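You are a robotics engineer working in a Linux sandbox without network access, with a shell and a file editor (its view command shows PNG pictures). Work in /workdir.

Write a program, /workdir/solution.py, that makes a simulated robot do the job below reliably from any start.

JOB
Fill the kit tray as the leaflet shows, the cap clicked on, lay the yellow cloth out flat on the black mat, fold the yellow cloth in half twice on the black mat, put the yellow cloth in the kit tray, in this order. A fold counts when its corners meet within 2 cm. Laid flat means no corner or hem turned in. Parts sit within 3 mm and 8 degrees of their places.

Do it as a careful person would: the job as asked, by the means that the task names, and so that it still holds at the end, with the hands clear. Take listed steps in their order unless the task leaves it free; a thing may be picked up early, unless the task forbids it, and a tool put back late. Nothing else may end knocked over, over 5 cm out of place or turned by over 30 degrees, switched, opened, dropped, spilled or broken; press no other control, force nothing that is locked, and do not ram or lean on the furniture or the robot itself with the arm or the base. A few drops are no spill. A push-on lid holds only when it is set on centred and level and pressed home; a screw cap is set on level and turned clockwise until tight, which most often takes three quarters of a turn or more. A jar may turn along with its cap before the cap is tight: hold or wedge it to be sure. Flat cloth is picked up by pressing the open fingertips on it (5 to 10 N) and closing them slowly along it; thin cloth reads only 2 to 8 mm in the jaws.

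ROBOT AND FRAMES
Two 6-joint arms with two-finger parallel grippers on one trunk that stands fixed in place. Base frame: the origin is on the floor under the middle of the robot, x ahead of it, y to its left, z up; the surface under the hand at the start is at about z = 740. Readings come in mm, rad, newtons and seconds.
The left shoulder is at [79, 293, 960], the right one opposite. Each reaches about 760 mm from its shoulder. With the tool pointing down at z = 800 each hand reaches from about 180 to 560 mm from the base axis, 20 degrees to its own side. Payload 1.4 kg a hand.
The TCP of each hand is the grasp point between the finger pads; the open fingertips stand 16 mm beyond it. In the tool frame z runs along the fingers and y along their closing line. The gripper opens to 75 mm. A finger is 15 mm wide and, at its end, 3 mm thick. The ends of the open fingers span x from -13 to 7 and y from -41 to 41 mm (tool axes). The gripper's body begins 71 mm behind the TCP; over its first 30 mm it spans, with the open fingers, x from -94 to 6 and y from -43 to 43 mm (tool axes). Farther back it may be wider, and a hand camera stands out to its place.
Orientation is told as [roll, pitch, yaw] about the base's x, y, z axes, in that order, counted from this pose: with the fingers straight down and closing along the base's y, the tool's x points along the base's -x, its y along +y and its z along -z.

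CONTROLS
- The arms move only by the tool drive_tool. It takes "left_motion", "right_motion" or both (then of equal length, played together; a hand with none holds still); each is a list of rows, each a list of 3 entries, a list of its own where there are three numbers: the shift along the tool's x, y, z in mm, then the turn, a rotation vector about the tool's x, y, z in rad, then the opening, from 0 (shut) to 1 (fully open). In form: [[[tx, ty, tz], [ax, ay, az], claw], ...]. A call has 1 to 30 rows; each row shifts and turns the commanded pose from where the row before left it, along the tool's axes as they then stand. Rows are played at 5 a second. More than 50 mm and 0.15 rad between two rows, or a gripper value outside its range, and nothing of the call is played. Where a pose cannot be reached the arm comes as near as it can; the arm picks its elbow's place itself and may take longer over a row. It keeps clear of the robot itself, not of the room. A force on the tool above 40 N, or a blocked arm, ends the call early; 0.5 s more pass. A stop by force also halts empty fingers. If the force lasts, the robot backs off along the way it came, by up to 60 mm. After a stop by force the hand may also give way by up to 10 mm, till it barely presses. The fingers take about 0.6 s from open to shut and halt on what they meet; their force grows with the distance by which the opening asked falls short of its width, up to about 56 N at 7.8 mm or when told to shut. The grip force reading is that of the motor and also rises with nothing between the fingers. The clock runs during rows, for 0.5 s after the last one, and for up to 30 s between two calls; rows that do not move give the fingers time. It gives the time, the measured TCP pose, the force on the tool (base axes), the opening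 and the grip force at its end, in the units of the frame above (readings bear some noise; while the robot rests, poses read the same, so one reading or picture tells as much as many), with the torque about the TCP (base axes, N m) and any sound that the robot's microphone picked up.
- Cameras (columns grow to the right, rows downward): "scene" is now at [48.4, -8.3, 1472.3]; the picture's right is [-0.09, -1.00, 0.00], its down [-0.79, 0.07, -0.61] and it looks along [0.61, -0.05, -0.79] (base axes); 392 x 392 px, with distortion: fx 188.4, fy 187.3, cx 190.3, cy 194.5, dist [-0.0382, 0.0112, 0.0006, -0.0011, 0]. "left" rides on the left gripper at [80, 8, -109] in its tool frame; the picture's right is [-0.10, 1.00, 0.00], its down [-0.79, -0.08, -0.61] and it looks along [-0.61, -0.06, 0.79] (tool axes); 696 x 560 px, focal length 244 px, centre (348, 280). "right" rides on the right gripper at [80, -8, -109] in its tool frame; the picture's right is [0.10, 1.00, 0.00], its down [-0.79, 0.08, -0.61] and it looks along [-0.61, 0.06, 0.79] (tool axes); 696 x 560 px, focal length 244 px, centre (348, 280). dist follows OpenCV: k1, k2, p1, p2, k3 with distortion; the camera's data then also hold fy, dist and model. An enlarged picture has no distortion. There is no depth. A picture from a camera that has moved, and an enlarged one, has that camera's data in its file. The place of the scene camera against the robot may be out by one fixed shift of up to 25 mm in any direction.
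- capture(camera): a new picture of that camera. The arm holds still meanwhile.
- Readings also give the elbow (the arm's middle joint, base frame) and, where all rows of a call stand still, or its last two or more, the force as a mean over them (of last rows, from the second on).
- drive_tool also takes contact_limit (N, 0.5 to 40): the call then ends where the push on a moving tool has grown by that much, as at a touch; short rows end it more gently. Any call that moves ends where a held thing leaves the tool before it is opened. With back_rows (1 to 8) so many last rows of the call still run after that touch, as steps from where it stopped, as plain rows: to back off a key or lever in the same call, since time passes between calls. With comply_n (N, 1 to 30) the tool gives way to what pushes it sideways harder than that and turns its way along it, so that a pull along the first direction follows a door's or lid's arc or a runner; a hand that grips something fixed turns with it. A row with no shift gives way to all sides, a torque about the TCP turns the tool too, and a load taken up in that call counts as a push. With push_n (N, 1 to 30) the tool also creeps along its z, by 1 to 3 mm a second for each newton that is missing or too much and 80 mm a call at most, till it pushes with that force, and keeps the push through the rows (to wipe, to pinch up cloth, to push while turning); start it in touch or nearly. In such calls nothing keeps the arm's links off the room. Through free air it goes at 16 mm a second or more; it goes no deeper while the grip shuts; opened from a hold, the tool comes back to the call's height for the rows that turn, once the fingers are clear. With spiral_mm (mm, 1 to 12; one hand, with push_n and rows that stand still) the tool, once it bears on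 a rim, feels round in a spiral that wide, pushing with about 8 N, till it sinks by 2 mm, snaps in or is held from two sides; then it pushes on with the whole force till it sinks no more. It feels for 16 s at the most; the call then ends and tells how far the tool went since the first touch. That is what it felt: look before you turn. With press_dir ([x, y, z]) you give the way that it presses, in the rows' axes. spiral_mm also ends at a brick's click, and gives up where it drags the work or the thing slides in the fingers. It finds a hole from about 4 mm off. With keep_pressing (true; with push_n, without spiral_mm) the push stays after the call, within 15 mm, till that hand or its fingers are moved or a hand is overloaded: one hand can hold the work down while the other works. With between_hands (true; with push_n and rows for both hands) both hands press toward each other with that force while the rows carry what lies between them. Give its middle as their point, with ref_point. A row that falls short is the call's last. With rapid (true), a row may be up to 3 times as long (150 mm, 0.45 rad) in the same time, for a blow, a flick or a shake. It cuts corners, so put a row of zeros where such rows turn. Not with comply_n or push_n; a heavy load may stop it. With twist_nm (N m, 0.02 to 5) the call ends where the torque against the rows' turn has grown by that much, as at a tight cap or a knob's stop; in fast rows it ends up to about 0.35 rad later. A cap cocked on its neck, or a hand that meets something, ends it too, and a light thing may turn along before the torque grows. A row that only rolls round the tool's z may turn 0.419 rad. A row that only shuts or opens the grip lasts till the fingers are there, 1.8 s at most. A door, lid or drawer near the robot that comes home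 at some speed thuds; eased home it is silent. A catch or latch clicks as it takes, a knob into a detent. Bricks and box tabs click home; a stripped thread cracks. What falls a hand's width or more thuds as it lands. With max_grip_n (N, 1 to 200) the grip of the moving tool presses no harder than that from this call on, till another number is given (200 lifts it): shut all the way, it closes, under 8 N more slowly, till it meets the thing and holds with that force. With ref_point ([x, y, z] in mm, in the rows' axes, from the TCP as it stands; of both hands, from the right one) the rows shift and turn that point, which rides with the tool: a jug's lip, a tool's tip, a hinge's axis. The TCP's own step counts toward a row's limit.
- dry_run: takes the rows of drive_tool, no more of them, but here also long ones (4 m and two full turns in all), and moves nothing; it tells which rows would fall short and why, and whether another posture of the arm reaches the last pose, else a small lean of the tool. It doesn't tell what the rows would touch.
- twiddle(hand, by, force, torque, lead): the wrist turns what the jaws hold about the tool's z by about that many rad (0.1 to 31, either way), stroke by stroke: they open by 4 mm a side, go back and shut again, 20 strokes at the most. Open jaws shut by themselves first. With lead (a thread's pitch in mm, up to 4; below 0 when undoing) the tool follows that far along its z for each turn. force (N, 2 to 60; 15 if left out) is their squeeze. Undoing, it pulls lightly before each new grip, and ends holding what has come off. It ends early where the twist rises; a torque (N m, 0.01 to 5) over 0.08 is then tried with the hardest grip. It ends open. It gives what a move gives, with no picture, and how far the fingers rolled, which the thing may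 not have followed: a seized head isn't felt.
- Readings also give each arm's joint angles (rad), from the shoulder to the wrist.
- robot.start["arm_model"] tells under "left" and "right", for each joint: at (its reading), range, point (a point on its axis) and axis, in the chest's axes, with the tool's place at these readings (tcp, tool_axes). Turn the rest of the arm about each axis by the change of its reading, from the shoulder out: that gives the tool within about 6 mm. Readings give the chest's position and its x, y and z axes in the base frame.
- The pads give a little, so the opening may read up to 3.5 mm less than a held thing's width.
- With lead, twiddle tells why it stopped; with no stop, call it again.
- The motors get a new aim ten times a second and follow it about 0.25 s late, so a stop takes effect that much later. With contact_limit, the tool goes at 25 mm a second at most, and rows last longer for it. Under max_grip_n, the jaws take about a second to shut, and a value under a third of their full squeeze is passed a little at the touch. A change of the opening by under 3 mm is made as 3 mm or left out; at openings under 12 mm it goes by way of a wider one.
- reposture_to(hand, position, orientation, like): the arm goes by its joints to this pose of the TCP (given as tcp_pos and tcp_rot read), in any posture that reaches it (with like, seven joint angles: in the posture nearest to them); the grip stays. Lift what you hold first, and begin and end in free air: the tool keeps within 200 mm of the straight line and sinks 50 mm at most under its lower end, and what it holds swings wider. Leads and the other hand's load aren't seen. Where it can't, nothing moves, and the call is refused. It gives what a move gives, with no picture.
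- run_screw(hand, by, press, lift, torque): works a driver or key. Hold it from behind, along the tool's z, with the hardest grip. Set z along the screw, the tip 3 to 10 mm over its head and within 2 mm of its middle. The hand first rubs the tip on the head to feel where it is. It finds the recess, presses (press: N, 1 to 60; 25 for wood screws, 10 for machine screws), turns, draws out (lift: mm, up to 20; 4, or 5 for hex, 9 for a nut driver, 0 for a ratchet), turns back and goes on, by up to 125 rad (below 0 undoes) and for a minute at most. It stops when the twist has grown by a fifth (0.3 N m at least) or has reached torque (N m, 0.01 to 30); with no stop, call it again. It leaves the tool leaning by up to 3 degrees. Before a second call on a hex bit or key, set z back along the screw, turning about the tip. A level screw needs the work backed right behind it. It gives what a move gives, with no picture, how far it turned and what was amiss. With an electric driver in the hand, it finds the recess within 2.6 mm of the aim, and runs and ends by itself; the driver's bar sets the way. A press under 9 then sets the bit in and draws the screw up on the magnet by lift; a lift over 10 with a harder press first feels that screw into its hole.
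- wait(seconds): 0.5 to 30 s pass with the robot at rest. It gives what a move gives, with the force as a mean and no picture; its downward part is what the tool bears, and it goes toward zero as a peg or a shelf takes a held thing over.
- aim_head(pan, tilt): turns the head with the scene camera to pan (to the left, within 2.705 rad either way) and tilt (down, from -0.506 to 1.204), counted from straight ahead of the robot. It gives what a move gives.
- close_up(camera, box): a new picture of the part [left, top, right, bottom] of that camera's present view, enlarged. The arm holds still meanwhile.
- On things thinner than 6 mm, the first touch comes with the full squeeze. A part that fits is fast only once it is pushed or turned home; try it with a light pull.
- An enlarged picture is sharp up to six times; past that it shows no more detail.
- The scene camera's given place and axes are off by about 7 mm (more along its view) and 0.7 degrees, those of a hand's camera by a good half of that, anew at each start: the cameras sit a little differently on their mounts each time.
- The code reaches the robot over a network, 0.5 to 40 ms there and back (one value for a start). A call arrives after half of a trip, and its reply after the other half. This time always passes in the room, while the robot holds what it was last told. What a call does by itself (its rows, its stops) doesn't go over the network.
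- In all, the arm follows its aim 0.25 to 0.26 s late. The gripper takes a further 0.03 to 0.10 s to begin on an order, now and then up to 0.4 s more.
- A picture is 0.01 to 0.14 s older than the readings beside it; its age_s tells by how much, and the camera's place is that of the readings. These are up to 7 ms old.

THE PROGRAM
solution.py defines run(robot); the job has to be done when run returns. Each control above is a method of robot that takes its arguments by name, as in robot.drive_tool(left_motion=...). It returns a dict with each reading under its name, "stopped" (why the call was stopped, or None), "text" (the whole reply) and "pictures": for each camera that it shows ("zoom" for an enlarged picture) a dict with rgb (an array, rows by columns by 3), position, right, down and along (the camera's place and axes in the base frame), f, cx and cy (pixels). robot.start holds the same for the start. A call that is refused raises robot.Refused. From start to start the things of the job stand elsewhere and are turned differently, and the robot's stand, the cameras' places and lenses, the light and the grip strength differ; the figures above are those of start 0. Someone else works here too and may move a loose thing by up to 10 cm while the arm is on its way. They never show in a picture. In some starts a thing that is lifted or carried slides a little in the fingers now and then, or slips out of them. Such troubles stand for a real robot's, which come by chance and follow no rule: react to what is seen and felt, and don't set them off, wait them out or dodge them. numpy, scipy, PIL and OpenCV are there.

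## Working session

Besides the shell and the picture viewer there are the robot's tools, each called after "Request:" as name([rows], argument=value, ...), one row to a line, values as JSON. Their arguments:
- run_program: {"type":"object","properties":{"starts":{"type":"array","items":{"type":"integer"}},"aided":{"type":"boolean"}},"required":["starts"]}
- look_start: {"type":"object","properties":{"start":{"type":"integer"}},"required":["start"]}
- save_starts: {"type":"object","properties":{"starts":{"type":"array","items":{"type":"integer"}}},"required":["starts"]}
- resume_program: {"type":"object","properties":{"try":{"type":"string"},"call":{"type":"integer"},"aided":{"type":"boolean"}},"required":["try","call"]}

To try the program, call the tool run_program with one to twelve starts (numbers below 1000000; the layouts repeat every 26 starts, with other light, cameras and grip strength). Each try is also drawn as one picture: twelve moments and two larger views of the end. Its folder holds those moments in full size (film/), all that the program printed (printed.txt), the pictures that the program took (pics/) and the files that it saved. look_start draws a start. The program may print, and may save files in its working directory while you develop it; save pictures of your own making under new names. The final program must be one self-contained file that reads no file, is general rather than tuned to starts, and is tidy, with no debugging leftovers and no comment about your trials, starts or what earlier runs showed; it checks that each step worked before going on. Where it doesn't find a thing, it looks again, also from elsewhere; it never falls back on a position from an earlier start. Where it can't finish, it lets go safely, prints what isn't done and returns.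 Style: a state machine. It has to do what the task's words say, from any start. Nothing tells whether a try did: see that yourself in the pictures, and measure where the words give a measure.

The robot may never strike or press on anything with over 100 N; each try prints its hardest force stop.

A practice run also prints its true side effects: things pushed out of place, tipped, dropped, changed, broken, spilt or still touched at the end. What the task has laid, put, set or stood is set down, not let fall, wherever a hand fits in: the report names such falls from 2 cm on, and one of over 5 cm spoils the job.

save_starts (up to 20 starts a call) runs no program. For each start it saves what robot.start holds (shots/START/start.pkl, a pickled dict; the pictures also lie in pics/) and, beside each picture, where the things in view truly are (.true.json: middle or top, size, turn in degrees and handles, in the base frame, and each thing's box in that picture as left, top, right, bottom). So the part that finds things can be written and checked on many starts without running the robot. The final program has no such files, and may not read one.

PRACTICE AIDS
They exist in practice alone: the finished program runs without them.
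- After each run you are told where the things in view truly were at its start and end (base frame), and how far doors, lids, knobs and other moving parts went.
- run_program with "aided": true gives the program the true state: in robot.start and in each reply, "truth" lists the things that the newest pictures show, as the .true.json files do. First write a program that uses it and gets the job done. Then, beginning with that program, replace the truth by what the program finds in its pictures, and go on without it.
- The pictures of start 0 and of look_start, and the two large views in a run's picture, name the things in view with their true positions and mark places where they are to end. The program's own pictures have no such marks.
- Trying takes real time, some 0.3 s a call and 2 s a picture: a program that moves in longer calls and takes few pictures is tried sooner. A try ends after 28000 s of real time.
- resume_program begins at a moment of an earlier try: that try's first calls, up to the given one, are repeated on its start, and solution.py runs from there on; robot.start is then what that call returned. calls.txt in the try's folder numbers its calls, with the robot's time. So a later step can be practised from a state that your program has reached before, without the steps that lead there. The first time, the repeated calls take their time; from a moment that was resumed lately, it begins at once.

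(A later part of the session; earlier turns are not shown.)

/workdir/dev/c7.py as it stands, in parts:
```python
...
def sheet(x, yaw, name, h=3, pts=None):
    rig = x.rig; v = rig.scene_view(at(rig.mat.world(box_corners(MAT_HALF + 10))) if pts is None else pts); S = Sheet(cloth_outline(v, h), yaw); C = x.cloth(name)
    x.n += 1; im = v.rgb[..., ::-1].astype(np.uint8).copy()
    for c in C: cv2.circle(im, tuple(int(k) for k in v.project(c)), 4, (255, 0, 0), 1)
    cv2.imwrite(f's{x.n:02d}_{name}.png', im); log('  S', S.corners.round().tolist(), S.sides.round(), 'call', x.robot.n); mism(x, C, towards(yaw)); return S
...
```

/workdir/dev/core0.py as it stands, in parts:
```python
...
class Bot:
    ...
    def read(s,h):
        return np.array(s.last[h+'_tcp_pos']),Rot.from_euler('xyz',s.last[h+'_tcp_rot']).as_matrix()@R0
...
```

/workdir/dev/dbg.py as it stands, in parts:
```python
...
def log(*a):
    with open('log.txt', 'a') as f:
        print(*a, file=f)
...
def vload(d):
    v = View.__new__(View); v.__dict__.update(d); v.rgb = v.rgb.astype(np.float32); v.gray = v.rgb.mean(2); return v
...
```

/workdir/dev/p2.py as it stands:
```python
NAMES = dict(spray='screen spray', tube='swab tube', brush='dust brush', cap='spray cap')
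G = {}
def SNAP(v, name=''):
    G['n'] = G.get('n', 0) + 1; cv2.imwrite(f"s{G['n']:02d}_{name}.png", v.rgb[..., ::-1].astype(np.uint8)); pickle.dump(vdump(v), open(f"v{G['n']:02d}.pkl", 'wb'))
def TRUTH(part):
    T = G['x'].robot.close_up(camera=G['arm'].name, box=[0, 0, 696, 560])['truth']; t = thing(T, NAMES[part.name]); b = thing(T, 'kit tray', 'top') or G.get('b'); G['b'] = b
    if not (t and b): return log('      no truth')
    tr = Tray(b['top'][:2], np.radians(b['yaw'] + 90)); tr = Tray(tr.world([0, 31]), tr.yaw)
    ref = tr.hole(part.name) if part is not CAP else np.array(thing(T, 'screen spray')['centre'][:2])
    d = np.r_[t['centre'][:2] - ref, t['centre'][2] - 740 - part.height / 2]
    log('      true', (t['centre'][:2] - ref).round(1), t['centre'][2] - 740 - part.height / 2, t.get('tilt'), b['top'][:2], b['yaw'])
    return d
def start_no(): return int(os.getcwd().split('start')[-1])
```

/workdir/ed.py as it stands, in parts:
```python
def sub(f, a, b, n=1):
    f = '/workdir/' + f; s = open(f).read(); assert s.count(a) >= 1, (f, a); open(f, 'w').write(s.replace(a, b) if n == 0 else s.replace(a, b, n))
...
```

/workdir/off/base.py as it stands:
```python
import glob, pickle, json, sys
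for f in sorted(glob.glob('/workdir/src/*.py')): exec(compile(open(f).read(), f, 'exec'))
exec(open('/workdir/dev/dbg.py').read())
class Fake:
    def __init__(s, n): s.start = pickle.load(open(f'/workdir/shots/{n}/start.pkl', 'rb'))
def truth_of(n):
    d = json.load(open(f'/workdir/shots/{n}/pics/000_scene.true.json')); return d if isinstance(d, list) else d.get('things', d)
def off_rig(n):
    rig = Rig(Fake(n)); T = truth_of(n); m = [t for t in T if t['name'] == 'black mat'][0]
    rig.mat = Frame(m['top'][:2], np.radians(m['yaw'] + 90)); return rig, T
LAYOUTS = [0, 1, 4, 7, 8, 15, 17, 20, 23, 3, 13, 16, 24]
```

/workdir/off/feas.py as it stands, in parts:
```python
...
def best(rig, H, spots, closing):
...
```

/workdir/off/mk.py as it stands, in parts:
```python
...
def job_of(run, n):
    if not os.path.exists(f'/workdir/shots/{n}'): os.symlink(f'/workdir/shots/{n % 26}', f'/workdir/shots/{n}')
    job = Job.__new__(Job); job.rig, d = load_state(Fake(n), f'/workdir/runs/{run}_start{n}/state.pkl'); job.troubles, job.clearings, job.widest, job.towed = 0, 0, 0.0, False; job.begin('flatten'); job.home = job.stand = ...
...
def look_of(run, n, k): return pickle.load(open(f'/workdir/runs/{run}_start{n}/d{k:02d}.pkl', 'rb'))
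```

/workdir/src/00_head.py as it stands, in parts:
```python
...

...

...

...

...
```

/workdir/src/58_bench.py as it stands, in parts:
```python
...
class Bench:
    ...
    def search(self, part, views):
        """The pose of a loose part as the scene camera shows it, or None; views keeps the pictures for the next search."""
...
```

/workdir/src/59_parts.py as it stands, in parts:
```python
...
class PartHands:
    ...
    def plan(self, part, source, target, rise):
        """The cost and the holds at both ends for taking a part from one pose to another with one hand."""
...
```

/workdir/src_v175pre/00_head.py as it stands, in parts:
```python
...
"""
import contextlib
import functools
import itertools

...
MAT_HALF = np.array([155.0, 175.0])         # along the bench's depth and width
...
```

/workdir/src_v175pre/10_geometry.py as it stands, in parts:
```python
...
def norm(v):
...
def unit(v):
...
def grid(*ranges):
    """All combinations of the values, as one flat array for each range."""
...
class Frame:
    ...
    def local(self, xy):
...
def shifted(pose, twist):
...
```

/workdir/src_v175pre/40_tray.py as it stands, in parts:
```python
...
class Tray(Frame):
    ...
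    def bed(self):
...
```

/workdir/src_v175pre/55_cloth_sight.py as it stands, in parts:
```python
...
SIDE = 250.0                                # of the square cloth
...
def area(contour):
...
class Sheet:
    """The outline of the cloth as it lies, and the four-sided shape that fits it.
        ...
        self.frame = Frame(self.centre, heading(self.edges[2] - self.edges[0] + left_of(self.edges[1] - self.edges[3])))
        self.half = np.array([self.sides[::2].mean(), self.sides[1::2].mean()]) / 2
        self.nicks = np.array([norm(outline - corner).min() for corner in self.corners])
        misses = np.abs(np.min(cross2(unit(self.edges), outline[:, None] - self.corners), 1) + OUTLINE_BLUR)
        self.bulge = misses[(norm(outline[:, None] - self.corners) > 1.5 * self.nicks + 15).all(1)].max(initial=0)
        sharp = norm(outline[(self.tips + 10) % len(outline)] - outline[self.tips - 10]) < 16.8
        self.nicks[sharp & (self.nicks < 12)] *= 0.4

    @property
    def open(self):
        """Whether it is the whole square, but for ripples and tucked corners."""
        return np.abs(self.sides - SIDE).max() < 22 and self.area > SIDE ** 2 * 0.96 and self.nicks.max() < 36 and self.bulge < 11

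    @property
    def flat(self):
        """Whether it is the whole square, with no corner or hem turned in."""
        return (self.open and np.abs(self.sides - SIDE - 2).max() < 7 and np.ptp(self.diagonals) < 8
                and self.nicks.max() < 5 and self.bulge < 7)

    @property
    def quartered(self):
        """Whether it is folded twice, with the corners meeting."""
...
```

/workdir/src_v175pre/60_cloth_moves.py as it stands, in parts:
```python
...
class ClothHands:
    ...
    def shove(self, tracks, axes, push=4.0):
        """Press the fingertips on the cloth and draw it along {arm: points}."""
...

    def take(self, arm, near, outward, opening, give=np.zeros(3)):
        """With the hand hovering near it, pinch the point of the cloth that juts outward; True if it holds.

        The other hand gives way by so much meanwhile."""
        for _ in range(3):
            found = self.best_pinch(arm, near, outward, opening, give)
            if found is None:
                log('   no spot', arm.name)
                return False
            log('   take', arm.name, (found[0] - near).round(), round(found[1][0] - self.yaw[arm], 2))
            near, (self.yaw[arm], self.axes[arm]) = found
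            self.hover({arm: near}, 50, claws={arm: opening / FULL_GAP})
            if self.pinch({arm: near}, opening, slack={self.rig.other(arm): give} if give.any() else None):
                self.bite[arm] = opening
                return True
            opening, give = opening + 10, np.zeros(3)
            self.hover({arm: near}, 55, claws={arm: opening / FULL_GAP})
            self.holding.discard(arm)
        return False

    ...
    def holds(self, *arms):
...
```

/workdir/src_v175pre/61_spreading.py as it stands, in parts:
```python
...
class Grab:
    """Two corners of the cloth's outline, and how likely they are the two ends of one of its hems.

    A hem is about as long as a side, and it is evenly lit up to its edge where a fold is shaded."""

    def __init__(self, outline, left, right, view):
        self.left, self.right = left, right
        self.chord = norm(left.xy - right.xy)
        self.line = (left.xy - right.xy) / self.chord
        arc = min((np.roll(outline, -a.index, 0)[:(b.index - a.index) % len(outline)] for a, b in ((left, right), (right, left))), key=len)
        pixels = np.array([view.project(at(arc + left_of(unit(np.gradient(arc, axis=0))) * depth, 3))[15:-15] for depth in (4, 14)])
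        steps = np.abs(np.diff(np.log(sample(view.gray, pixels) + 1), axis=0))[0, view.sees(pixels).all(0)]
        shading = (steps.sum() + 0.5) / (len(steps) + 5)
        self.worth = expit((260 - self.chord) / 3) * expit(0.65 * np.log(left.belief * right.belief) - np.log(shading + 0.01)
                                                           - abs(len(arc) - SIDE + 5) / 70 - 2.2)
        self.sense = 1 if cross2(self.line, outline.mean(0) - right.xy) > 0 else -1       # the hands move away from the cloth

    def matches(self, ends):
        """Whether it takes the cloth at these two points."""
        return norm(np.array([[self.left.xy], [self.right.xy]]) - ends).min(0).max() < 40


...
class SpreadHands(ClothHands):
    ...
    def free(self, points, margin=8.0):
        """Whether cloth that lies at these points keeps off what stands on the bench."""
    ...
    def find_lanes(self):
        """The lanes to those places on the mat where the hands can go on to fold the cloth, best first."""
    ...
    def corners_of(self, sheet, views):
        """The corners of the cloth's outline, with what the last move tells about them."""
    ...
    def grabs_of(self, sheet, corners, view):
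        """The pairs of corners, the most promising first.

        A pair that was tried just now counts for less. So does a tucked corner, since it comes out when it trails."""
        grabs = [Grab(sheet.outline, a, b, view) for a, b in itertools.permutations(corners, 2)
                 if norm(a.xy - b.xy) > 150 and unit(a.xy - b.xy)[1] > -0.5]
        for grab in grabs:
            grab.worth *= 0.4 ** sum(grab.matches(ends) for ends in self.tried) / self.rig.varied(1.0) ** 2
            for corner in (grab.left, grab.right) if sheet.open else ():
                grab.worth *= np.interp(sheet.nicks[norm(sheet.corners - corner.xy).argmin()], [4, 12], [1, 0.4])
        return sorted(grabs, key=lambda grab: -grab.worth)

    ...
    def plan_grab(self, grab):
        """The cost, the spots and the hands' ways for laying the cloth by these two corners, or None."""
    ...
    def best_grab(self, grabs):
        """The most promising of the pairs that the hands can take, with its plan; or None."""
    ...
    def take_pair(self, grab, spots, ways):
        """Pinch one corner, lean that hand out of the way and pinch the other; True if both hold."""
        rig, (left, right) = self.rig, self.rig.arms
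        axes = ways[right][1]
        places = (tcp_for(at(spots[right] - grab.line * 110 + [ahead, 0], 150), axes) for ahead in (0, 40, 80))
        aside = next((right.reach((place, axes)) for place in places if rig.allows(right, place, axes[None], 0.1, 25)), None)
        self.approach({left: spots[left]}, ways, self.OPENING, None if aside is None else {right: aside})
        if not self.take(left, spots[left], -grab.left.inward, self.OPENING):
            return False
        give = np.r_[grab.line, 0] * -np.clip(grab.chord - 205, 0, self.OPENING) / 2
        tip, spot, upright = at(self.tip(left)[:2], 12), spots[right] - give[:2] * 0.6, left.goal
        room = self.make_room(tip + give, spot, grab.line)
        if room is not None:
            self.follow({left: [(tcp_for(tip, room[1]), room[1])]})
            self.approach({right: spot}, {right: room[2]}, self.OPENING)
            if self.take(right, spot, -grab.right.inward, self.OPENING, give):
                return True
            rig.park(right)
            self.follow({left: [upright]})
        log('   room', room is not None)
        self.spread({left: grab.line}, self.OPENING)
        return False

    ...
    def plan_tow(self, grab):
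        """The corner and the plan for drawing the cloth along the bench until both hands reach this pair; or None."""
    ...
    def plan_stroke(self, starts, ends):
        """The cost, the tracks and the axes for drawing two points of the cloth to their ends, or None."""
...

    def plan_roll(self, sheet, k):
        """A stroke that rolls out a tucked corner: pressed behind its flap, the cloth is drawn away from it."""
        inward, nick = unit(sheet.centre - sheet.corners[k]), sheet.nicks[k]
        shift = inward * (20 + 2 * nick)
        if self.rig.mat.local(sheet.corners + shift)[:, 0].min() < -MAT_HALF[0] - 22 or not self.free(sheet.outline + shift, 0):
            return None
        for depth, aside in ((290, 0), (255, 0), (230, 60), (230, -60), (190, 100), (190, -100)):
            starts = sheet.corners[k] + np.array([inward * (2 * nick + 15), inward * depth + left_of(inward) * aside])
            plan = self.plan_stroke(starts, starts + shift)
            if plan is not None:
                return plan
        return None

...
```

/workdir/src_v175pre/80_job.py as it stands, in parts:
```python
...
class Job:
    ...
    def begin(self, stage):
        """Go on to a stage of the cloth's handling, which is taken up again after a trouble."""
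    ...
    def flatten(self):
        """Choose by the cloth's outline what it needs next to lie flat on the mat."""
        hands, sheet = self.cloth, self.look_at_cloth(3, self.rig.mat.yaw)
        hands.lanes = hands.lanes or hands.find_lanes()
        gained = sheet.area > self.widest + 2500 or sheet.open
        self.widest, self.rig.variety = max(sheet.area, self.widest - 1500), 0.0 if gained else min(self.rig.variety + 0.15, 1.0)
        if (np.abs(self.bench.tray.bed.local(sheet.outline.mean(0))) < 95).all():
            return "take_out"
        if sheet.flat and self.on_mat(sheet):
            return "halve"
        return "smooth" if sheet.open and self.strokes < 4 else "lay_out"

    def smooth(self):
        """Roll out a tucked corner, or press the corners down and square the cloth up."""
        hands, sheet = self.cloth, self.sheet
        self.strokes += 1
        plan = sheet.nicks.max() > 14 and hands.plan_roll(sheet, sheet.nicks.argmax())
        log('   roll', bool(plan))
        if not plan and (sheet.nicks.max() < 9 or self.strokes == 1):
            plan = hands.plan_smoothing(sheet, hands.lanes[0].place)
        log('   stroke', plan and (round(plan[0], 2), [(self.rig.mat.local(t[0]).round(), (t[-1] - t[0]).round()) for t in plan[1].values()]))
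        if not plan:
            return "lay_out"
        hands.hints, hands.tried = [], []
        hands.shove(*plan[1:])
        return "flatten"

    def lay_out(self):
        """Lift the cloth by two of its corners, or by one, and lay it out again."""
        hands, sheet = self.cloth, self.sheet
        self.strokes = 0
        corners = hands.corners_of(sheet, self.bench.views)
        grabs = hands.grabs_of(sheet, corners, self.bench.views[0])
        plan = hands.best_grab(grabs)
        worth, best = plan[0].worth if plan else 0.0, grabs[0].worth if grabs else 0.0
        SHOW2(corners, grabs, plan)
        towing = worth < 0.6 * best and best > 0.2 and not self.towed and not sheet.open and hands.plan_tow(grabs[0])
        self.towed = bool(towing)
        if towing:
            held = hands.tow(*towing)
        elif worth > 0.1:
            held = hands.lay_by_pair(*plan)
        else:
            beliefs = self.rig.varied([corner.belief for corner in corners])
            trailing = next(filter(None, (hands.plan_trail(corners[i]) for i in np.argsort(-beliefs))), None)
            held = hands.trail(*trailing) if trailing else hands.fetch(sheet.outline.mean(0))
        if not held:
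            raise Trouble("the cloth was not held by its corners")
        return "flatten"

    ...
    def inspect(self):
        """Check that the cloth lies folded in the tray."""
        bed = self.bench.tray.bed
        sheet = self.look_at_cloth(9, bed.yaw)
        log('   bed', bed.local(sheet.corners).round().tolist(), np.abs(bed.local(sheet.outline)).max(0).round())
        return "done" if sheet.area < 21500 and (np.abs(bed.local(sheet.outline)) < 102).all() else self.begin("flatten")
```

```bash
cd /workdir && python3 - <<'EOF'
from ed import *
f='src/61_spreading.py'
sub(f, '''    A hem is about as long as a side, and it is evenly lit up to its edge where a fold is shaded."""
''', '''    A hem is as long as a side, the more nearly so the less crumpled the cloth is, and it is evenly lit up to its
    edge where a fold is shaded."""
''')
sub(f, '''        self.worth = expit((260 - self.chord) / 3) * expit(0.65 * np.log(left.belief * right.belief) - np.log(shading + 0.01)
                                                           - abs(len(arc) - SIDE + 5) / 70 - 2.2)
''', '''        self.leeway = np.interp(area(outline) / SIDE ** 2, [0.6, 0.8], [70, 25])
        self.worth = expit((260 - self.chord) / 3) * expit(0.65 * np.log(left.belief * right.belief) - np.log(shading + 0.01)
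                                                           - abs(len(arc) - SIDE + 5) / self.leeway - 2.2)
''')
sub(f, '''    def matches(self, ends):''', '''    def shifted(self, shift):
        """The same pair, if the cloth lay elsewhere."""
        grab = copy.deepcopy(self)
        grab.left.xy, grab.right.xy = self.left.xy + shift, self.right.xy + shift
        return grab

    def matches(self, ends):''')
sub('src/00_head.py', 'import contextlib\n', 'import contextlib\nimport copy\n')
sub(f, "if not self.take(left, spots[left], -grab.left.inward, self.OPENING):", "if not self.take(left, spots[left], -grab.left.inward, self.OPENING, within=grab.leeway + 12):")
sub(f, "if self.take(right, spot, -grab.right.inward, self.OPENING, give):", "if self.take(right, spot, -grab.right.inward, self.OPENING, give, grab.leeway + 12):")
f='src/60_cloth_moves.py'
sub(f, '''    def take(self, arm, near, outward, opening, give=np.zeros(3)):
        """With the hand hovering near it, pinch the point of the cloth that juts outward; True if it holds.
''', '''    def take(self, arm, near, outward, opening, give=np.zeros(3), within=np.inf):
        """Pinch the point of the cloth that juts outward, within so much of where the hand hovers; True if it holds.
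''')
sub(f, '''            if found is None:
                log('   no spot', arm.name)''', '''            if found is None or norm(found[0] - near) > within:
                log('   no spot', arm.name, found and (found[0] - near).round())''')
EOF
for r in runs/174_start{155,123,134}; do echo == $r; grep -n "take\|gaps\|sheet\|grab\|STATE\|roll\|stroke" $r/log.txt | sed -n '/flatten/,$p' | grep -v STATE | cut -c1-200 | head -44; done
```

```text
== runs/174_start155
104:   grab (np.float64(0.25), 181, [-90, 416], [-33, 245]) cpu 19
106:   take left [-64.  -5.] 0.0
113:   grab None best (np.float64(0.01), 155, [-166, 317], [-13, 338]) cpu 20
115:   take right [0. 1.] 0.0
122:   grab (np.float64(0.61), 247, [-63, 9], [166, -81]) cpu 23
124:   take left [-5.  4.] 0.0
125:   take right [-10.  -6.] 0.0
126:   gaps 2.3 2.3 width 152 span 154 turn -1.09 lane [-0. 38.] -0.77 (-1, 330) [42.0, 42.0]
132:   grab (np.float64(0.58), 244, [115, 168], [110, -76]) cpu 25
134:   take left [4. 1.] 0.0
135:   take right [ 10. -10.] 0.0
136:   gaps 2.0 2.3 width 152 span 154 turn 1.52 lane [20. 38.] 0.8 (1, 280) [42.0, 42.0]
141:   roll False
142:   stroke (np.float64(0.0), [(array([-95., 157.]), array([-3., -5.])), (array([143., -58.]), array([-19.,  -5.]))])
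148:   roll False
149:   stroke False
151:   grab (np.float64(0.58), 248, [-105, 168], [142, 167]) cpu 28
153:   take left [0. 7.] 0.0
154:   take right [ 7. 10.] 0.0
155:   gaps 2.3 2.0 width 154 span 154 turn -0.03 lane [20. 38.] 0.8 (1, 280) [42.0, 42.0]
161:   roll False
162:   stroke (np.float64(0.0), [(array([-94., 147.]), array([3., 1.])), (array([138., -75.]), array([-4.,  4.]))])
169:   roll False
170:   stroke False
172:   grab (np.float64(0.58), 252, [-109, 160], [143, 167]) cpu 32
174:   take left [0. 6.] 0.0
175:   take right [ 5. 14.] 0.0
176:   gaps 2.3 2.3 width 153 span 154 turn -0.08 lane [20. 38.] 0.8 (1, 280) [42.0, 42.0]
182:   roll False
183:   stroke (np.float64(0.0), [(array([-93., 148.]), array([2., 1.])), (array([140., -72.]), array([-7.,  3.]))])
190:   roll False
191:   stroke False
193:   grab (np.float64(0.53), 252, [-106, 162], [145, 167]) cpu 36
195:   take left [-1.  6.] 0.0
196:   take right [ 6. 11.] 0.0
197:   gaps 2.3 2.3 width 155 span 155 turn -0.07 lane [20. 38.] 0.8 (1, 280) [42.0, 42.0]
203:   roll False
204:   stroke (np.float64(0.0), [(array([-91., 152.]), array([-2.,  1.])), (array([137., -74.]), array([-3.,  2.]))])
== runs/174_start123
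85:   grab None best (np.float64(0.18), 177, [-33, 409], [-132, 262]) cpu 19
87:   take left [ -1. -49.] 0.0
94:   grab (np.float64(0.44), 218, [-90, 184], [6, -12]) cpu 21
96:   take left [-32. -56.] 0.0
97:   take right [22. 40.] 0.0
98:   gaps 3.6 2.8 width 61 span 154 turn 0.76 lane [20. 38.] 0.8 (1, 280) [42.0, 42.0]
103:   grab (np.float64(0.31), 223, [-45, 39], [150, 148]) best (np.float64(0.31), 223, [150, 148], [-45, 39]) cpu 23
105:   take left [-9. -4.] 0.0
106:   take right [8. 4.] 0.0
107:   gaps 2.2 3.6 width 154 span 154 turn -0.52 lane [20. -0.] 0.8 (-1, 280) [42.0, 42.0]
113:   grab (np.float64(0.29), 198, [13, 40], [-98, -124]) best (np.float64(0.29), 222, [-98, -124], [47, 44]) cpu 26
115:   take left [ 5. -8.] 0.0
116:   take right [6. 8.] 0.0
117:   gaps 1.8 2.4 width 139 span 154 turn 2.37 lane [20. -0.] 0.8 (-1, 280) [42.0, 42.0]
123:   grab (np.float64(0.42), 177, [-86, 77], [86, 39]) cpu 28
125:   take left [7. 6.] 0.0
126:   take right [ 5. 13.] 0.0
127:   gaps 2.0 2.2 width 109 span 154 turn 0.22 lane [20. 38.] 0.8 (1, 280) [42.0, 42.0]
132:   grab (np.float64(0.62), 244, [-97, -50], [145, -87]) cpu 31
134:   take left [-4.  1.] 0.0
135:   take right [ -7. -11.] 0.0
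136:   gaps 2.2 2.4 width 154 span 154 turn 0.21 lane [20. -0.] 0.8 (-1, 280) [42.0, 42.0]
142:   grab (np.float64(0.29), 223, [-93, 90], [-96, -133]) cpu 33
144:   take left [-40. -51.] 0.0
145:   take right [ 9. 28.] 0.0
146:   gaps 2.0 2.2 width 74 span 154 turn 1.93 lane [20. -0.] 0.8 (-1, 280) [42.0, 42.0]
151:   grab (np.float64(0.51), 224, [69, 93], [101, -128]) cpu 35
153:   take left [6. 1.] 0.0
154:   take right [ -3. -10.] 0.0
155:   gaps 2.2 2.2 width 158 span 158 turn 1.44 lane [20. 38.] 0.8 (1, 280) [42.0, 42.0]
160:   grab (np.float64(0.57), 234, [-98, 169], [-94, -66]) cpu 38
162:   take left [0. 5.] 0.0
163:   take right [-2. 19.] 0.0
164:   gaps 2.0 2.2 width 142 span 154 turn 1.61 lane [20. -0.] 0.8 (-1, 280) [42.0, 42.0]
170:   grab (np.float64(0.6), 232, [-73, 122], [158, 103]) cpu 40
172:   take left [5. 5.] 0.0
173:   take right [ 5. 13.] 0.0
174:   gaps 2.2 2.2 width 144 span 154 turn 0.03 lane [20. 38.] 0.8 (1, 280) [42.0, 42.0]
179:   grab (np.float64(0.62), 247, [-67, 164], [-120, -77]) cpu 43
181:   take left [4. 1.] 0.0
182:   take right [-9.  6.] 0.0
== runs/174_start134
92:   grab None best (np.float64(0.47), 187, [2, 440], [23, 254]) cpu 22
94:   take left [-21. -23.] 0.0
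101:   grab (np.float64(0.61), 205, [-146, 4], [22, -112]) cpu 23
103:   take left [-3.  2.] 0.0
104:   take right [-5. -7.] 0.0
105:   take right [-7. -5.] 0.0
106:   gaps 2.3 2.1 width 134 span 144 turn -0.78 lane [0. 0.] 0.0 (-1, 330) [42.0, 52.0]
111:   grab (np.float64(0.64), 255, [-144, 121], [109, 94]) best (np.float64(0.64), 255, [109, 94], [-144, 121]) cpu 25
113:   take left [-3.  4.] 0.0
114:   take right [-2.  3.] 0.0
115:   gaps 2.3 2.3 width 156 span 156 turn -1.46 lane [20.  0.] 0.0 (1, 330) [42.0, 42.0]
120:   grab (np.float64(0.61), 205, [146, 134], [168, -70]) cpu 28
122:   take left [0. 6.] 0.0
123:   take right [-2. 40.] 0.3
124:   gaps 2.3 2.1 width 118 span 154 turn -0.08 lane [20.  0.] 0.0 (1, 330) [42.0, 42.0]
129:   grab (np.float64(0.41), 248, [-105, 91], [-55, -152]) best (np.float64(0.53), 255, [147, 128], [-105, 91]) cpu 30
131:   take left [0. 2.] 0.0
132:   take right [-16.  -5.] 0.0
133:   gaps 2.1 2.5 width 154 span 154 turn -0.09 lane [0. 0.] 0.0 (-1, 330) [42.0, 42.0]
138:   grab (np.float64(0.65), 218, [123, 112], [118, -105]) cpu 32
140:   take left [3. 6.] 0.0
141:   take right [6. 5.] 0.0
142:   gaps 2.3 2.1 width 144 span 154 turn 0.01 lane [20.  0.] 0.0 (1, 330) [42.0, 42.0]
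147:   grab (np.float64(0.52), 254, [-106, 116], [-90, -137]) best (np.float64(0.56), 256, [-106, 116], [150, 109]) cpu 34
149:   take left [0. 2.] 0.0
150:   take right [-16.   0.] 0.0
151:   gaps 2.3 2.3 width 156 span 156 turn 0.05 lane [0. 0.] 0.0 (-1, 330) [42.0, 42.0]
156:   grab (np.float64(0.52), 219, [121, 128], [121, -91]) cpu 36
158:   take left [3. 6.] 0.0
159:   take right [12.  5.] 0.0
160:   gaps 2.3 2.7 width 144 span 154 turn -0.07 lane [20.  0.] 0.0 (1, 330) [42.0, 42.0]
165:   grab (np.float64(0.52), 220, [-109, 119], [-98, -100]) cpu 38
167:   take left [0. 3.] 0.0
168:   take right [-18.   3.] 0.0
169:   gaps 2.1 2.3 width 146 span 154 turn 0.06 lane [0. 0.] 0.0 (-1, 330) [42.0, 42.0]
174:   grab (np.float64(0.49), 216, [118, 124], [134, -91]) cpu 40
176:   take left [1. 6.] 0.0
177:   take right [7. 4.] 0.0
178:   gaps 2.3 2.1 width 144 span 154 turn -0.11 lane [20.  0.] 0.0 (1, 330) [42.0, 42.0]
183:   grab (np.float64(0.58), 244, [147, -86], [-95, -107]) cpu 43
185:   take left [ 2. -3.] 0.0
186:   take right [19. 18.] 0.0
187:   gaps 3.0 1.9 width 135 span 154 turn 1.6 lane [20.  0.] 0.0 (1, 330) [42.0, 42.0]
```

```bash
cd /workdir && cat dev/f0.py off/cj.py off/mk.py; grep -n "def SHOW" -A22 dev/p2.py dev/dbg.py | cut -c1-220 | head -70
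```

```text
def CLOTH(name='', show=True):
    T = G['x'].robot.capture(camera='scene').get('truth'); rig = G['job'].rig
    if not T: return
    if thing(T, 'black mat', 'top') and 'W0' not in G: G['W0'] = [t for t in T if t['name'] == 'black mat']
    if 'W0' in G: G['W'] = truth_frame(rig, G['W0'])
    c = thing(T, 'yellow cloth')
    if c is None or 'W' not in G: return log(name, 'no cloth')
    C = G['W'](c['own_corners']); G['open'] = c['lies_open']
    if show: log(name, np.c_[rig.mat.local(C), C[:, 2] - 740].round().astype(int).tolist(), 'top', c['top_z'] - 740, 'open', c['lies_open'], 'pairs', np.sort([norm(C[i] - C[j]) for i in range(4) for j in range(i)]).round().astype(int).tolist())
    return C
def SHOW(sheet, corners=(), plan=None, name=''):
    v = G['view']; C = CLOTH('  truth'); G['n'] = G.get('n', 0) + 1; M = G['job'].rig.mat
    im = v.rgb[..., ::-1].astype(np.uint8).copy(); px = lambda p: tuple(int(k) for k in v.project(p))
    for i, c in enumerate(() if C is None else C): cv2.circle(im, px(c), 5, (255, 0, 0) if i % 2 else (0, 130, 0), 2)
    for c in corners: cv2.putText(im, str(int(c.belief * 10)), px(at(c.xy + c.inward * 16, 3)), 0, .55, (0, 0, 200), 2)
    if plan: cv2.arrowedLine(im, px(at(plan[0].right.xy, 3)), px(at(plan[0].left.xy, 3)), (255, 255, 255), 1, tipLength=.05)
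    cv2.imwrite(f"s{G['n']:02d}_{name}{G.get('open', '')}.png", im)
    if 'peek' in G: cv2.imwrite(f"p{G['n']:02d}.png", G.pop('peek').rgb[..., ::-1].astype(np.uint8))
    pickle.dump(dict(outline=sheet.outline, view=vdump(v), C=C, mat=(M.xy, M.yaw), hints=G['job'].cloth.hints), open(f"d{G['n']:02d}.pkl", 'wb'))
    log(f"#{G['n']} call", G['x'].robot.n + G.get('call0', 0), 'area', round(sheet.area), 'sides', sheet.sides.round(), 'diag', sheet.diagonals.round(), 'nicks', sheet.nicks.round(1), 'bulge', round(sheet.bulge, 1), *(['worth', round(plan[0].worth, 2), 'hem', round(plan[0].hem, 2), 'chord', round(plan[0].chord)] if plan else []))
    if G['n'] > G.get('max', 99) + 6 * (name != 'flatten') or G.get('once') and (G['job'].troubles or name in G['once']) or G['job'].rig.reply['clock'] > G.get('tmax', 1e9): raise SystemExit
def resumed(robot):
    import glob
    n = start_no(); f = sorted(glob.glob(f'/workdir/runs/*_start{n}/state.pkl'))[-1]
    if not os.path.exists(f'/workdir/shots/{n}'): os.symlink(f'/workdir/shots/{n % 26}', f'/workdir/shots/{n}')
    job = Job.__new__(Job); job.rig, d = load_state(robot, f); job.troubles, job.clearings, job.widest, job.towed = 0, 0, 0.0, False; job.begin(G.get('state', 'flatten')); job.facing = G.get('facing'); job.home = job.stand = None; rig = job.rig
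    B = job.bench = Bench(rig); job.parts, job.cloth = PartHands(rig, B), FoldHands(rig, B); B.tray = Tray(*d['tray'])
    for p in PARTS: B.put(p, B.seat(p))
    return job
@guard
def run(robot):
    robot = Spy(robot)
    class x: pass
    x.robot = robot; G['x'] = x; P = eval('dict(' + open('/workdir/dev/params.txt').read() + ')'); G.update(P)
    if robot.start['clock'] > 1 and P.get('mark'):
        import glob
        job, things = UNMARK(robot, sorted(glob.glob(f"/workdir/runs/*_start{start_no()}/mark_{P['mark']}.pkl"))[-1]); go(job, **things)
    elif robot.start['clock'] > 1:
        job = G['job'] = resumed(robot); job.run(P.get('state', 'flatten'))
    else:
        job = G['job'] = Job(robot); flatten = job.flatten; snap = SNAP
        globals()['SNAP'] = globals()['TRUTH'] = lambda *a: None
        def first():
            save_state(job.rig, 'state.pkl', tray=(job.bench.tray.xy, job.bench.tray.yaw), calls=robot.n); log('PARTS DONE at call', robot.n); job.flatten = flatten
            return 'flatten'
        job.flatten = first; G['n'] = 0; job.run()
def FILM(name, pts=None):
    rig = G['job'].rig; v = rig.scene_view(np.vstack([at(rig.mat.world(box_corners(MAT_HALF + 10)), h) for h in (0, 120)]) if pts is None else pts); C = CLOTH(name); G['k'] = G.get('k', 0) + 1
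    im = v.rgb[..., ::-1].astype(np.uint8).copy()
    for i, c in enumerate(() if C is None else C): cv2.circle(im, tuple(int(k) for k in v.project(c)), 5, (255, 0, 0) if i % 2 else (0, 130, 0), 2)
    cv2.imwrite(f"s{G.get('n', 0):02d}z{G['k']:02d}_{name.strip()}.png", im)
def REL(name, plan):
    C = CLOTH(show=False); h = plan.hem
    if C is None: return
    f = lambda p, o: [int(round(v)) for v in ((p[:2] - o) @ h.inward, (p[:2] - o) @ h.along, p[2] - 740)]
    if name in ('laid', 'slip') and G.get('plan') is not plan: G['plan'] = plan; G['order'] = np.argsort(norm(C[:, :2] - h.loose))
    C = C[G['order']]; o = h.opposite if name in ('down', 'out') else h.loose; tip = jaw_tip(plan.arm)
    log('   ', name, 'near', f(C[0], o), f(C[1], o), 'far', f(C[2], h.opposite), f(C[3], h.opposite), 'tip', f(tip, o), 'max', round(max(norm(a - b) for a in C for b in C)))
    if G.get('film2'): FILM2(name, plan)
def FILM2(name, plan):
    rig = G['job'].rig; v = rig.hand_zoom(plan.arm, np.vstack([at(jaw_tip(plan.arm)[:2] + box_corners([45, 45]), h) for h in (0, 30)])); G['k'] = G.get('k', 0) + 1
    cv2.imwrite(f"s{G.get('n', 0):02d}z{G['k']:02d}_{name}.png", v.rgb[..., ::-1].astype(np.uint8))
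def MARK(name, **things):
    class P(pickle.Pickler):
        def persistent_id(s, o):
            if isinstance(o, Spy): return 'robot'
            if isinstance(o, type) and globals().get(o.__name__) is o and o.__module__ == Job.__module__: return o.__name__
            if isinstance(o, Part): return 'part%d' % PARTS.index(o)
    job = G['job']; d = job.__dict__.pop('flatten', None)
    P(open(f'mark_{name}.pkl', 'wb')).dump((job, things, {k: G[k] for k in ('W0', 'order', 'n', 'plan') if k in G})); log('MARK', name, 'call +', G['x'].robot.n)
    if d: job.flatten = d
def UNMARK(robot, path):
    class U(pickle.Unpickler):
        def persistent_load(s, k): return robot if k == 'robot' else PARTS[int(k[4:])] if k.startswith('part') else globals()[k]
    job, things, g = U(open(path, 'rb')).load(); G.update(g); G['job'] = job
    return job, things
def SHOW2(corners, grabs, plan):
    import glob
    M = G['job'].rig.mat; v = G['view']; f = glob.glob(f"s{G['n']:02d}_*.png")
    d = lambda g: g and (round(g.worth, 2), round(g.chord), M.local(g.left.xy).round().astype(int).tolist(), M.local(g.right.xy).round().astype(int).tolist())
    log('   grab', d(plan and plan[0]), *(['best', d(grabs[0])] if grabs and (not plan or plan[0] is not grabs[0]) else []), 'cpu', round(time.process_time()))
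    if not f: return
    im = cv2.imread(f[0]); px = lambda p: tuple(int(k) for k in v.project(p))
    for c in corners: cv2.putText(im, str(int(c.belief * 10)), px(at(c.xy + c.inward * 16, 3)), 0, .7, (0, 0, 200), 2)
    if plan: cv2.arrowedLine(im, px(at(plan[0].right.xy, 3)), px(at(plan[0].left.xy, 3)), (255, 255, 255), 2, tipLength=.05)
    cv2.imwrite(f[0], im)
def SNAP2(v, name, pixels):
    im = v.rgb[..., ::-1].astype(np.uint8).copy(); G['k'] = G.get('k', 0) + 1
    for p in pixels[:, :, [0, 60, -1]].reshape(-1, 2): cv2.circle(im, tuple(int(k) for k in np.clip(p, -999, 999)), 1, (255, 0, 0), -1)
    cv2.imwrite(f"f{G['k']:02d}_{name}.png", im)
def FLAPS(arm, inward):
    C = CLOTH(show=False)
    if C is None: return
    L = (C[:, :2] - G['job'].cloth.touch(arm)) @ np.c_[inward, left_of(inward)]; L = L[np.argsort(L[:, 0])[:2]]
    log('      true flaps', L[np.argsort(-L[:, 1])].round().tolist())
def HUNG(plan):
    C = CLOTH(show=False); h = plan.hem; H = G['job'].cloth
    if C is None: return
    out = []
    for arm in (plan.arm, G['job'].rig.other(plan.arm)):
        tip = arm.pose[0] - tcp_for(np.zeros(3), arm.pose[1]); L = (C - tip) @ np.c_[np.r_[h.inward, 0], np.r_[h.along, 0], UP]; L = L[np.argsort(np.abs(L[:, 0]))[:2]]
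        out.append(L[np.argsort(L[:, 1])].round().astype(int).tolist())
    log('    hang', out, 'tip z', round(tip[2] - 740))
exec(open('/workdir/off/plan1.py').read().split("if __name__")[0])
def cloth_job(n):
    job = off_job(n); B = job.bench
    for p in PARTS: B.put(p, B.seat(p))
    job.cloth = FoldHands(job.rig, B); return job
exec(open('/workdir/off/base.py').read())
import os
G = {}; log = print
def job_of(run, n):
    if not os.path.exists(f'/workdir/shots/{n}'): os.symlink(f'/workdir/shots/{n % 26}', f'/workdir/shots/{n}')
    job = Job.__new__(Job); job.rig, d = load_state(Fake(n), f'/workdir/runs/{run}_start{n}/state.pkl'); job.troubles, job.clearings, job.widest, job.towed = 0, 0, 0.0, False; job.begin('flatten'); job.home = job.stand = None
    B = job.bench = Bench(job.rig); job.parts, job.cloth = PartHands(job.rig, B), FoldHands(job.rig, B); B.tray = Tray(*d['tray'])
    for p in PARTS: B.put(p, B.seat(p))
    return job
def look_of(run, n, k): return pickle.load(open(f'/workdir/runs/{run}_start{n}/d{k:02d}.pkl', 'rb'))
```

```bash
cd /workdir && python3 - <<'EOF'
import glob,re
for f in sorted(glob.glob('runs/1[5-7]*/log.txt')):
    L=open(f).read().split('\n'); last=None; pend=False
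    for l in L:
        m=re.search(r'nicks \[([^\]]*)\]',l)
        if m and l.startswith('#'):
            if pend: print(f[5:18], last,'->',m.group(1)); pend=False
            last=m.group(1)
        if 'roll True' in l: pend=True
EOF
```

```text
170_start41/l  5.7  1.5 15.7  1.7 ->  4.2  1.1 15.1  5.5
```

```bash
cd /workdir && python3 - <<'EOF'
import glob,re
for f in sorted(glob.glob('runs/*/log.txt')):
    if int(f[5:8])>=150: continue
    L=open(f).read().split('\n'); last=None; pend=False
    for l in L:
        m=re.search(r'nicks \[([^\]]*)\]',l)
        if m and l.startswith('#'):
            if pend: print(f[5:18], pend, last,'->',m.group(1)); pend=False
            last=m.group(1)
        if 'roll' in l and 'False' not in l: pend=l.strip()[:40]
EOF
cat off/tucks.py | head -30; python3 off/tucks.py 2>&1 | tail -30 | cut -c1-170
```

```text
import glob,re,sys,numpy as np
for f in sorted(glob.glob('runs/1[6-9]*/log.txt')):
    L=open(f).read().split('\n'); prev=None; acts=[]
    for i,l in enumerate(L):
        m=re.match(r'#\d+ call \d+ area (\d+) sides \[(.*?)\] diag \[(.*?)\] nicks \[(.*?)\] bulge ([\d.]+)',l)
        if m:
            cur=(int(m[1]),np.array(m[4].split(),float),float(m[5]))
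            if prev and prev[0]>61500 and prev[1].max()>7 and cur[0]>25000: print(f.split('/')[1],prev[1],' '.join(acts),'->',cur[0],cur[1])
            prev=cur; acts=[]
        elif l.startswith('   roll True'): acts.append('ROLL')
        elif l.startswith('   stroke (') and not acts: acts.append('stroke')
        elif l.startswith('   gaps'): acts.append('lay'+''.join(re.findall(r'\((-?1, \d+)\)',l)))
        elif l.startswith('TROUBLE'): acts.append('T')
170_start56 [ 2.   0.4 11.4  5.6] stroke -> 64788 [ 1.5  1.3 12.   4.1]
170_start56 [ 1.5  1.3 12.   4.1] lay-1, 330 -> 63488 [1.2 0.4 8.7 6.6]
170_start56 [1.2 0.4 8.7 6.6] stroke -> 64898 [ 1.   0.3 10.   4.8]
170_start56 [ 1.   0.3 10.   4.8] lay1, 330 -> 64810 [0.4 1.1 5.9 4.2]
170_start98 [ 9.1 13.5  2.5  1. ] stroke -> 64482 [ 7.3 11.9  1.   0.5]
170_start98 [ 7.3 11.9  1.   0.5] lay1, 330 -> 64825 [2.8 4.2 2.2 1.1]
173_start120 [ 0.5  1.4 11.2  6.4] stroke -> 64443 [1.3 1.5 9.1 3.7]
173_start120 [1.3 1.5 9.1 3.7] lay1, 280 -> 64395 [ 2.2 10.3  6.7  4.4]
173_start120 [ 2.2 10.3  6.7  4.4] stroke -> 65362 [ 1.6 10.6  8.5  3.4]
173_start120 [ 1.6 10.6  8.5  3.4] lay1, 280 -> 64641 [ 1.8  1.1 13.1  6.7]
173_start120 [ 1.8  1.1 13.1  6.7] stroke -> 65305 [ 2.2  1.3 14.4  6.1]
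173_start120 [ 2.2  1.3 14.4  6.1] lay1, 280 -> 64463 [ 1.5  1.5 11.7  6.3]
173_start120 [ 1.5  1.5 11.7  6.3] stroke -> 65047 [ 2.   1.6 15.1  5.4]
173_start120 [ 2.   1.6 15.1  5.4] lay1, 280 -> 64246 [ 2.3  1.8 11.6  6.1]
173_start120 [ 2.3  1.8 11.6  6.1] stroke -> 64667 [ 2.2  2.1 13.5  6.2]
173_start120 [ 2.2  2.1 13.5  6.2] lay1, 280 -> 60984 [ 1.9  9.5 19.4  7.2]
173_start120 [ 0.6  0.2  5.5 23.5] stroke -> 64964 [ 3.1  1.4  4.2 16.6]
173_start120 [ 3.1  1.4  4.2 16.6] lay-1, 330 -> 62240 [ 2.6 13.2  0.5 20.5]
173_start120 [ 2.6 13.2  0.5 20.5] stroke -> 63062 [ 2.2 12.8  2.2 16.7]
173_start120 [ 2.2 12.8  2.2 16.7] lay1, 280 -> 53010 [ 4.2  0.4 21.2  9.1]
173_start128 [38.7  2.6  1.7  2.6] lay-1, 280 -> 65663 [3.1 8.5 1.9 1.3]
173_start128 [3.1 8.5 1.9 1.3] stroke -> 65539 [2.3 7.  5.1 1.4]
174_start131 [ 4.3  0.2  1.3 11.2] lay1, 280 -> 63502 [0.5 1.2 3.  0.8]
174_start155 [ 1.   0.  12.7  0.5] stroke -> 64202 [ 0.7  0.7 12.7  0.9]
174_start155 [ 0.7  0.7 12.7  0.9] lay1, 280 -> 64710 [ 0.4  0.3 12.   1.2]
174_start155 [ 0.4  0.3 12.   1.2] stroke -> 64494 [ 0.3  0.5 12.7  1.2]
174_start155 [ 0.3  0.5 12.7  1.2] lay1, 280 -> 64852 [ 0.3  0.5 13.3  1. ]
174_start155 [ 0.3  0.5 13.3  1. ] stroke -> 64538 [ 0.3  0.7 12.8  0.8]
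174_start155 [ 0.3  0.7 12.8  0.8] lay1, 280 -> 65093 [ 0.3  0.4 13.5  0.9]
174_start155 [ 0.3  0.4 13.5  0.9] stroke -> 65087 [ 0.2  0.4 13.3  1.1]
```

```bash
cd /workdir && python3 - <<'EOF'
from ed import *
f='src/61_spreading.py'
sub(f, '''        A pair that was tried just now counts for less. So does a tucked corner, since it comes out when it trails."""''',
'''        A pair that was tried just now counts for less. A tucked corner is to trail, and over the bench's edge at best."""''')
sub(f, '''            for corner in (grab.left, grab.right) if sheet.open else ():
                grab.worth *= np.interp(sheet.nicks[norm(sheet.corners - corner.xy).argmin()], [4, 12], [1, 0.4])
''', '''            if sheet.open:
                nicks = [sheet.nicks[norm(sheet.corners - corner.xy).argmin()] for corner in (grab.left, grab.right)]
                grab.worth *= np.interp(nicks, [4, 12], [1, 0.35]).prod() * (0.5 if grab.sense < 0 and self.lanes[0].combs else 1)
''')
sub(f, '''    def plan_roll(self, sheet, k):''', '''    def plan_drawing(self, sheet, grab):
        """A stroke on the leading corners that draws the spread cloth to where both hands reach this pair; or None."""
        mat = self.rig.mat
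        for shift in sorted(np.stack(grid([-40, 0, 40], np.arange(-220, 221, 40)), -1) @ mat.axes, key=norm):
            outline = sheet.outline + shift
            if (mat.local(outline)[:, 0].min() > -MAT_HALF[0] and self.free(outline, 15)
                    and all(self.plan_grab(grab.shifted(shift - unit(shift) * short)) for short in (0, 18))):
                leading = sheet.outline[sheet.tips[np.argsort(sheet.corners @ shift)[2:]]]
                for depth in (35, 70):
                    starts = leading + unit(sheet.centre - leading) * depth
                    if plan := self.plan_stroke(starts, starts + shift):
                        return plan
        return None

    def plan_roll(self, sheet, k):''')
f='src/80_job.py'
sub(f, '''        return "smooth" if sheet.open and self.strokes < 4 else "lay_out"

    def smooth''', '''        return "smooth" if sheet.open and self.strokes < 4 and not self.towed else "lay_out"

    def smooth''')
sub(f, '''        plan = sheet.nicks.max() > 14 and hands.plan_roll(sheet, sheet.nicks.argmax())''', '''        plan = self.strokes == 1 and sheet.nicks.max() > 10 and hands.plan_roll(sheet, sheet.nicks.argmax())''')
sub(f, '''        towing = worth < 0.6 * best and best > 0.2 and not self.towed and not sheet.open and hands.plan_tow(grabs[0])
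        self.towed = bool(towing)
        if towing:
''', '''        far = worth < 0.65 * best and best > 0.2 and not self.towed
        drawing = far and sheet.area > 0.75 * SIDE ** 2 and hands.plan_drawing(sheet, grabs[0])
        towing = far and not drawing and not sheet.open and worth < 0.6 * best and hands.plan_tow(grabs[0])
        self.towed = bool(drawing or towing)
        if drawing:
            log('   draw', [(self.rig.mat.local(t[0]).round(), (t[-1] - t[0]).round()) for t in drawing[1].values()], 'cpu', round(time.process_time()))
            hands.hints, hands.tried = [], []
            hands.shove(*drawing[1:])
            return "flatten"
        if towing:
''')
sub(f, '''        return "done" if sheet.area < 21500 and (np.abs(bed.local(sheet.outline)) < 102).all() else self.begin("flatten")''',
'''        return "done" if sheet.packed and (np.abs(bed.local(sheet.outline)) < 102).all() else self.begin("flatten")''')
open('src/55_cloth_sight.py','a').write('''
    @property
    def packed(self):
        """Whether it still is that pad, allowing for the sag that it gets in being carried."""
        return np.abs(self.sides - 117).max() < 26 and 13500 < self.area < 19200 and self.nicks.max() < 15
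''')
EOF
tail -c 600 src/55_cloth_sight.py
cat > off/draw.py <<'EOF'
exec(open('/workdir/off/mk.py').read())
import sys, time
run, n = int(sys.argv[1]), int(sys.argv[2]); job = job_of(run, n); H = job.cloth; M = job.rig.mat; t=time.time(); H.lanes = H.find_lanes(); print('lanes', round(time.time()-t,1), H.lanes[0].combs)
for k in map(int, sys.argv[3:]):
    d = look_of(run, n, k); v = vload(d['view']); sheet = Sheet(d['outline'], M.yaw); job.bench.cloth = d['outline']; H.hints = d['hints']
    corners = H.corners_of(sheet, [v]); grabs = H.grabs_of(sheet, corners, v); plan = H.best_grab(grabs)
    f = lambda g: g and (round(float(g.worth), 2), round(g.chord), g.sense, M.local(g.left.xy).round().astype(int).tolist(), M.local(g.right.xy).round().astype(int).tolist())
    print(k, round(sheet.area), sheet.open, sheet.nicks.round(), 'plan', f(plan and plan[0]), 'best', f(grabs[0]))
    if not plan or plan[0].worth < .65 * grabs[0].worth:
        t = time.time(); p = H.plan_drawing(sheet, grabs[0]); print('    draw', p and [(M.local(t_[0]).round(), M.local(t_[-1]).round()) for t_ in p[1].values()], round(time.time() - t, 1))
EOF
./bf.sh; grep -n "def vload" dev/*.py off/base.py | head -2; python3 off/draw.py 174 134 4 5 6 7 8 9 10 11;  python3 off/draw.py 174 155 5 6 7;  python3 off/draw.py 174 123 5 6 7 8 9 10 11; python3 off/draw.py 173 120 4 5 6 7 8 9 10
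```

```text
(self.open and np.abs(self.sides - SIDE - 2).max() < 7 and np.ptp(self.diagonals) < 8
                and self.nicks.max() < 5 and self.bulge < 7)

    @property
    def quartered(self):
        """Whether it is folded twice, with the corners meeting."""
        return np.abs(self.half - 65).max() < 12 and 14000 < self.area < 20500 and self.nicks.max() < 13

    @property
    def packed(self):
        """Whether it still is that pad, allowing for the sag that it gets in being carried."""
        return np.abs(self.sides - 117).max() < 26 and 13500 < self.area < 19200 and self.nicks.max() < 15
dev/dbg.py:19:def vload(d):
lanes 8.2 True
4 52686 False [1. 1. 1. 3.] plan (0.6, 218, 1, [146, 134], [167, -83]) best (0.61, 252, -1, [146, 134], [-106, 114])
5 51739 False [ 0.  0. 24.  2.] plan (0.66, 248, -1, [-105, 91], [-55, -152]) best (0.66, 248, -1, [-105, 91], [-55, -152])
6 55616 False [1. 0. 3. 1.] plan (0.57, 225, -1, [-132, 127], [-100, -96]) best (0.57, 225, -1, [-132, 127], [-100, -96])
7 56367 False [ 0.  0. 13.  3.] plan (0.55, 254, -1, [-106, 116], [-90, -137]) best (0.55, 254, -1, [-106, 116], [-90, -137])
8 56533 False [0. 0. 1. 0.] plan (0.58, 220, 1, [121, -91], [-99, -94]) best (0.58, 220, -1, [-99, -94], [121, -91])
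9 57084 False [0. 0. 2. 0.] plan (0.57, 221, 1, [148, 118], [147, -104]) best (0.57, 221, 1, [148, 118], [147, -104])
10 55408 False [0. 0. 0. 2.] plan (0.5, 216, 1, [118, 124], [134, -91]) best (0.5, 216, 1, [118, 124], [134, -91])
11 51456 False [0. 1. 1. 8.] plan (0.57, 244, 1, [147, -86], [-95, -107]) best (0.57, 244, 1, [147, -86], [-95, -107])
lanes 6.2 True
5 64153 True [ 1.  0. 13.  1.] plan (0.65, 248, 1, [-109, 171], [139, 180]) best (0.65, 248, 1, [-109, 171], [139, 180])
6 64202 True [ 1.  1. 13.  1.] plan (0.53, 248, 1, [-105, 168], [142, 167]) best (0.53, 248, 1, [-105, 168], [142, 167])
7 64710 True [ 0.  0. 12.  1.] plan (0.58, 249, 1, [-109, 160], [140, 169]) best (0.58, 249, 1, [-109, 160], [140, 169])
lanes 7.8 True
5 40791 False [24.  2.  5. 17.] plan (0.54, 223, -1, [-98, -161], [121, -123]) best (0.54, 223, -1, [-98, -161], [121, -123])
6 54324 False [21.  1.  3.  0.] plan (0.55, 244, -1, [-97, -50], [145, -87]) best (0.55, 244, -1, [-97, -50], [145, -87])
7 55140 False [25.  1.  1.  0.] plan (0.61, 249, -1, [-96, -133], [152, -114]) best (0.61, 249, -1, [-96, -133], [152, -114])
8 41045 False [ 1. 12.  9.  0.] plan (0.67, 224, 1, [69, 93], [101, -128]) best (0.67, 224, 1, [69, 93], [101, -128])
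9 57970 False [ 3.  0. 17. 12.] plan (0.59, 251, 1, [-98, 169], [153, 165]) best (0.59, 251, 1, [-98, 169], [153, 165])
10 59130 False [ 4. 16.  1.  4.] plan (0.58, 232, 1, [-73, 122], [158, 103]) best (0.58, 232, 1, [-73, 122], [158, 103])
11 56951 False [ 2.  3. 14. 20.] plan (0.55, 229, -1, [-120, -77], [109, -74]) best (0.55, 229, -1, [-120, -77], [109, -74])
lanes 4.4 True
4 64395 True [ 1. 10.  3.  4.] plan (0.33, 234, 1, [-43, 172], [190, 160]) best (0.67, 248, 1, [190, 160], [181, -88])
    draw [(array([ -1., 117.]), array([-41.,  97.])), (array([-13., -32.]), array([-53., -52.]))] 0.6
5 65362 True [ 1. 11.  3.  3.] plan (0.59, 253, 1, [128, 168], [130, -85]) best (0.59, 253, 1, [128, 168], [130, -85])
6 64641 True [ 1.  0. 13.  3.] plan (0.66, 251, 1, [-62, 167], [189, 162]) best (0.72, 244, 1, [189, 162], [186, -82])
7 65305 True [ 1.  1. 14.  6.] plan (0.6, 253, 1, [-125, 168], [128, 168]) best (0.6, 253, 1, [-125, 168], [128, 168])
8 64463 True [ 1.  1. 12.  3.] plan (0.69, 250, 1, [-70, 161], [180, 166]) best (0.69, 250, 1, [-70, 161], [180, 166])
9 65047 True [ 1.  1. 15.  2.] plan (0.6, 251, 1, [128, 167], [128, -85]) best (0.6, 253, 1, [-125, 166], [128, 167])
10 64246 True [ 1.  1. 12.  2.] plan (0.7, 249, 1, [-72, 162], [178, 168]) best (0.7, 249, 1, [-72, 162], [178, 168])
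```

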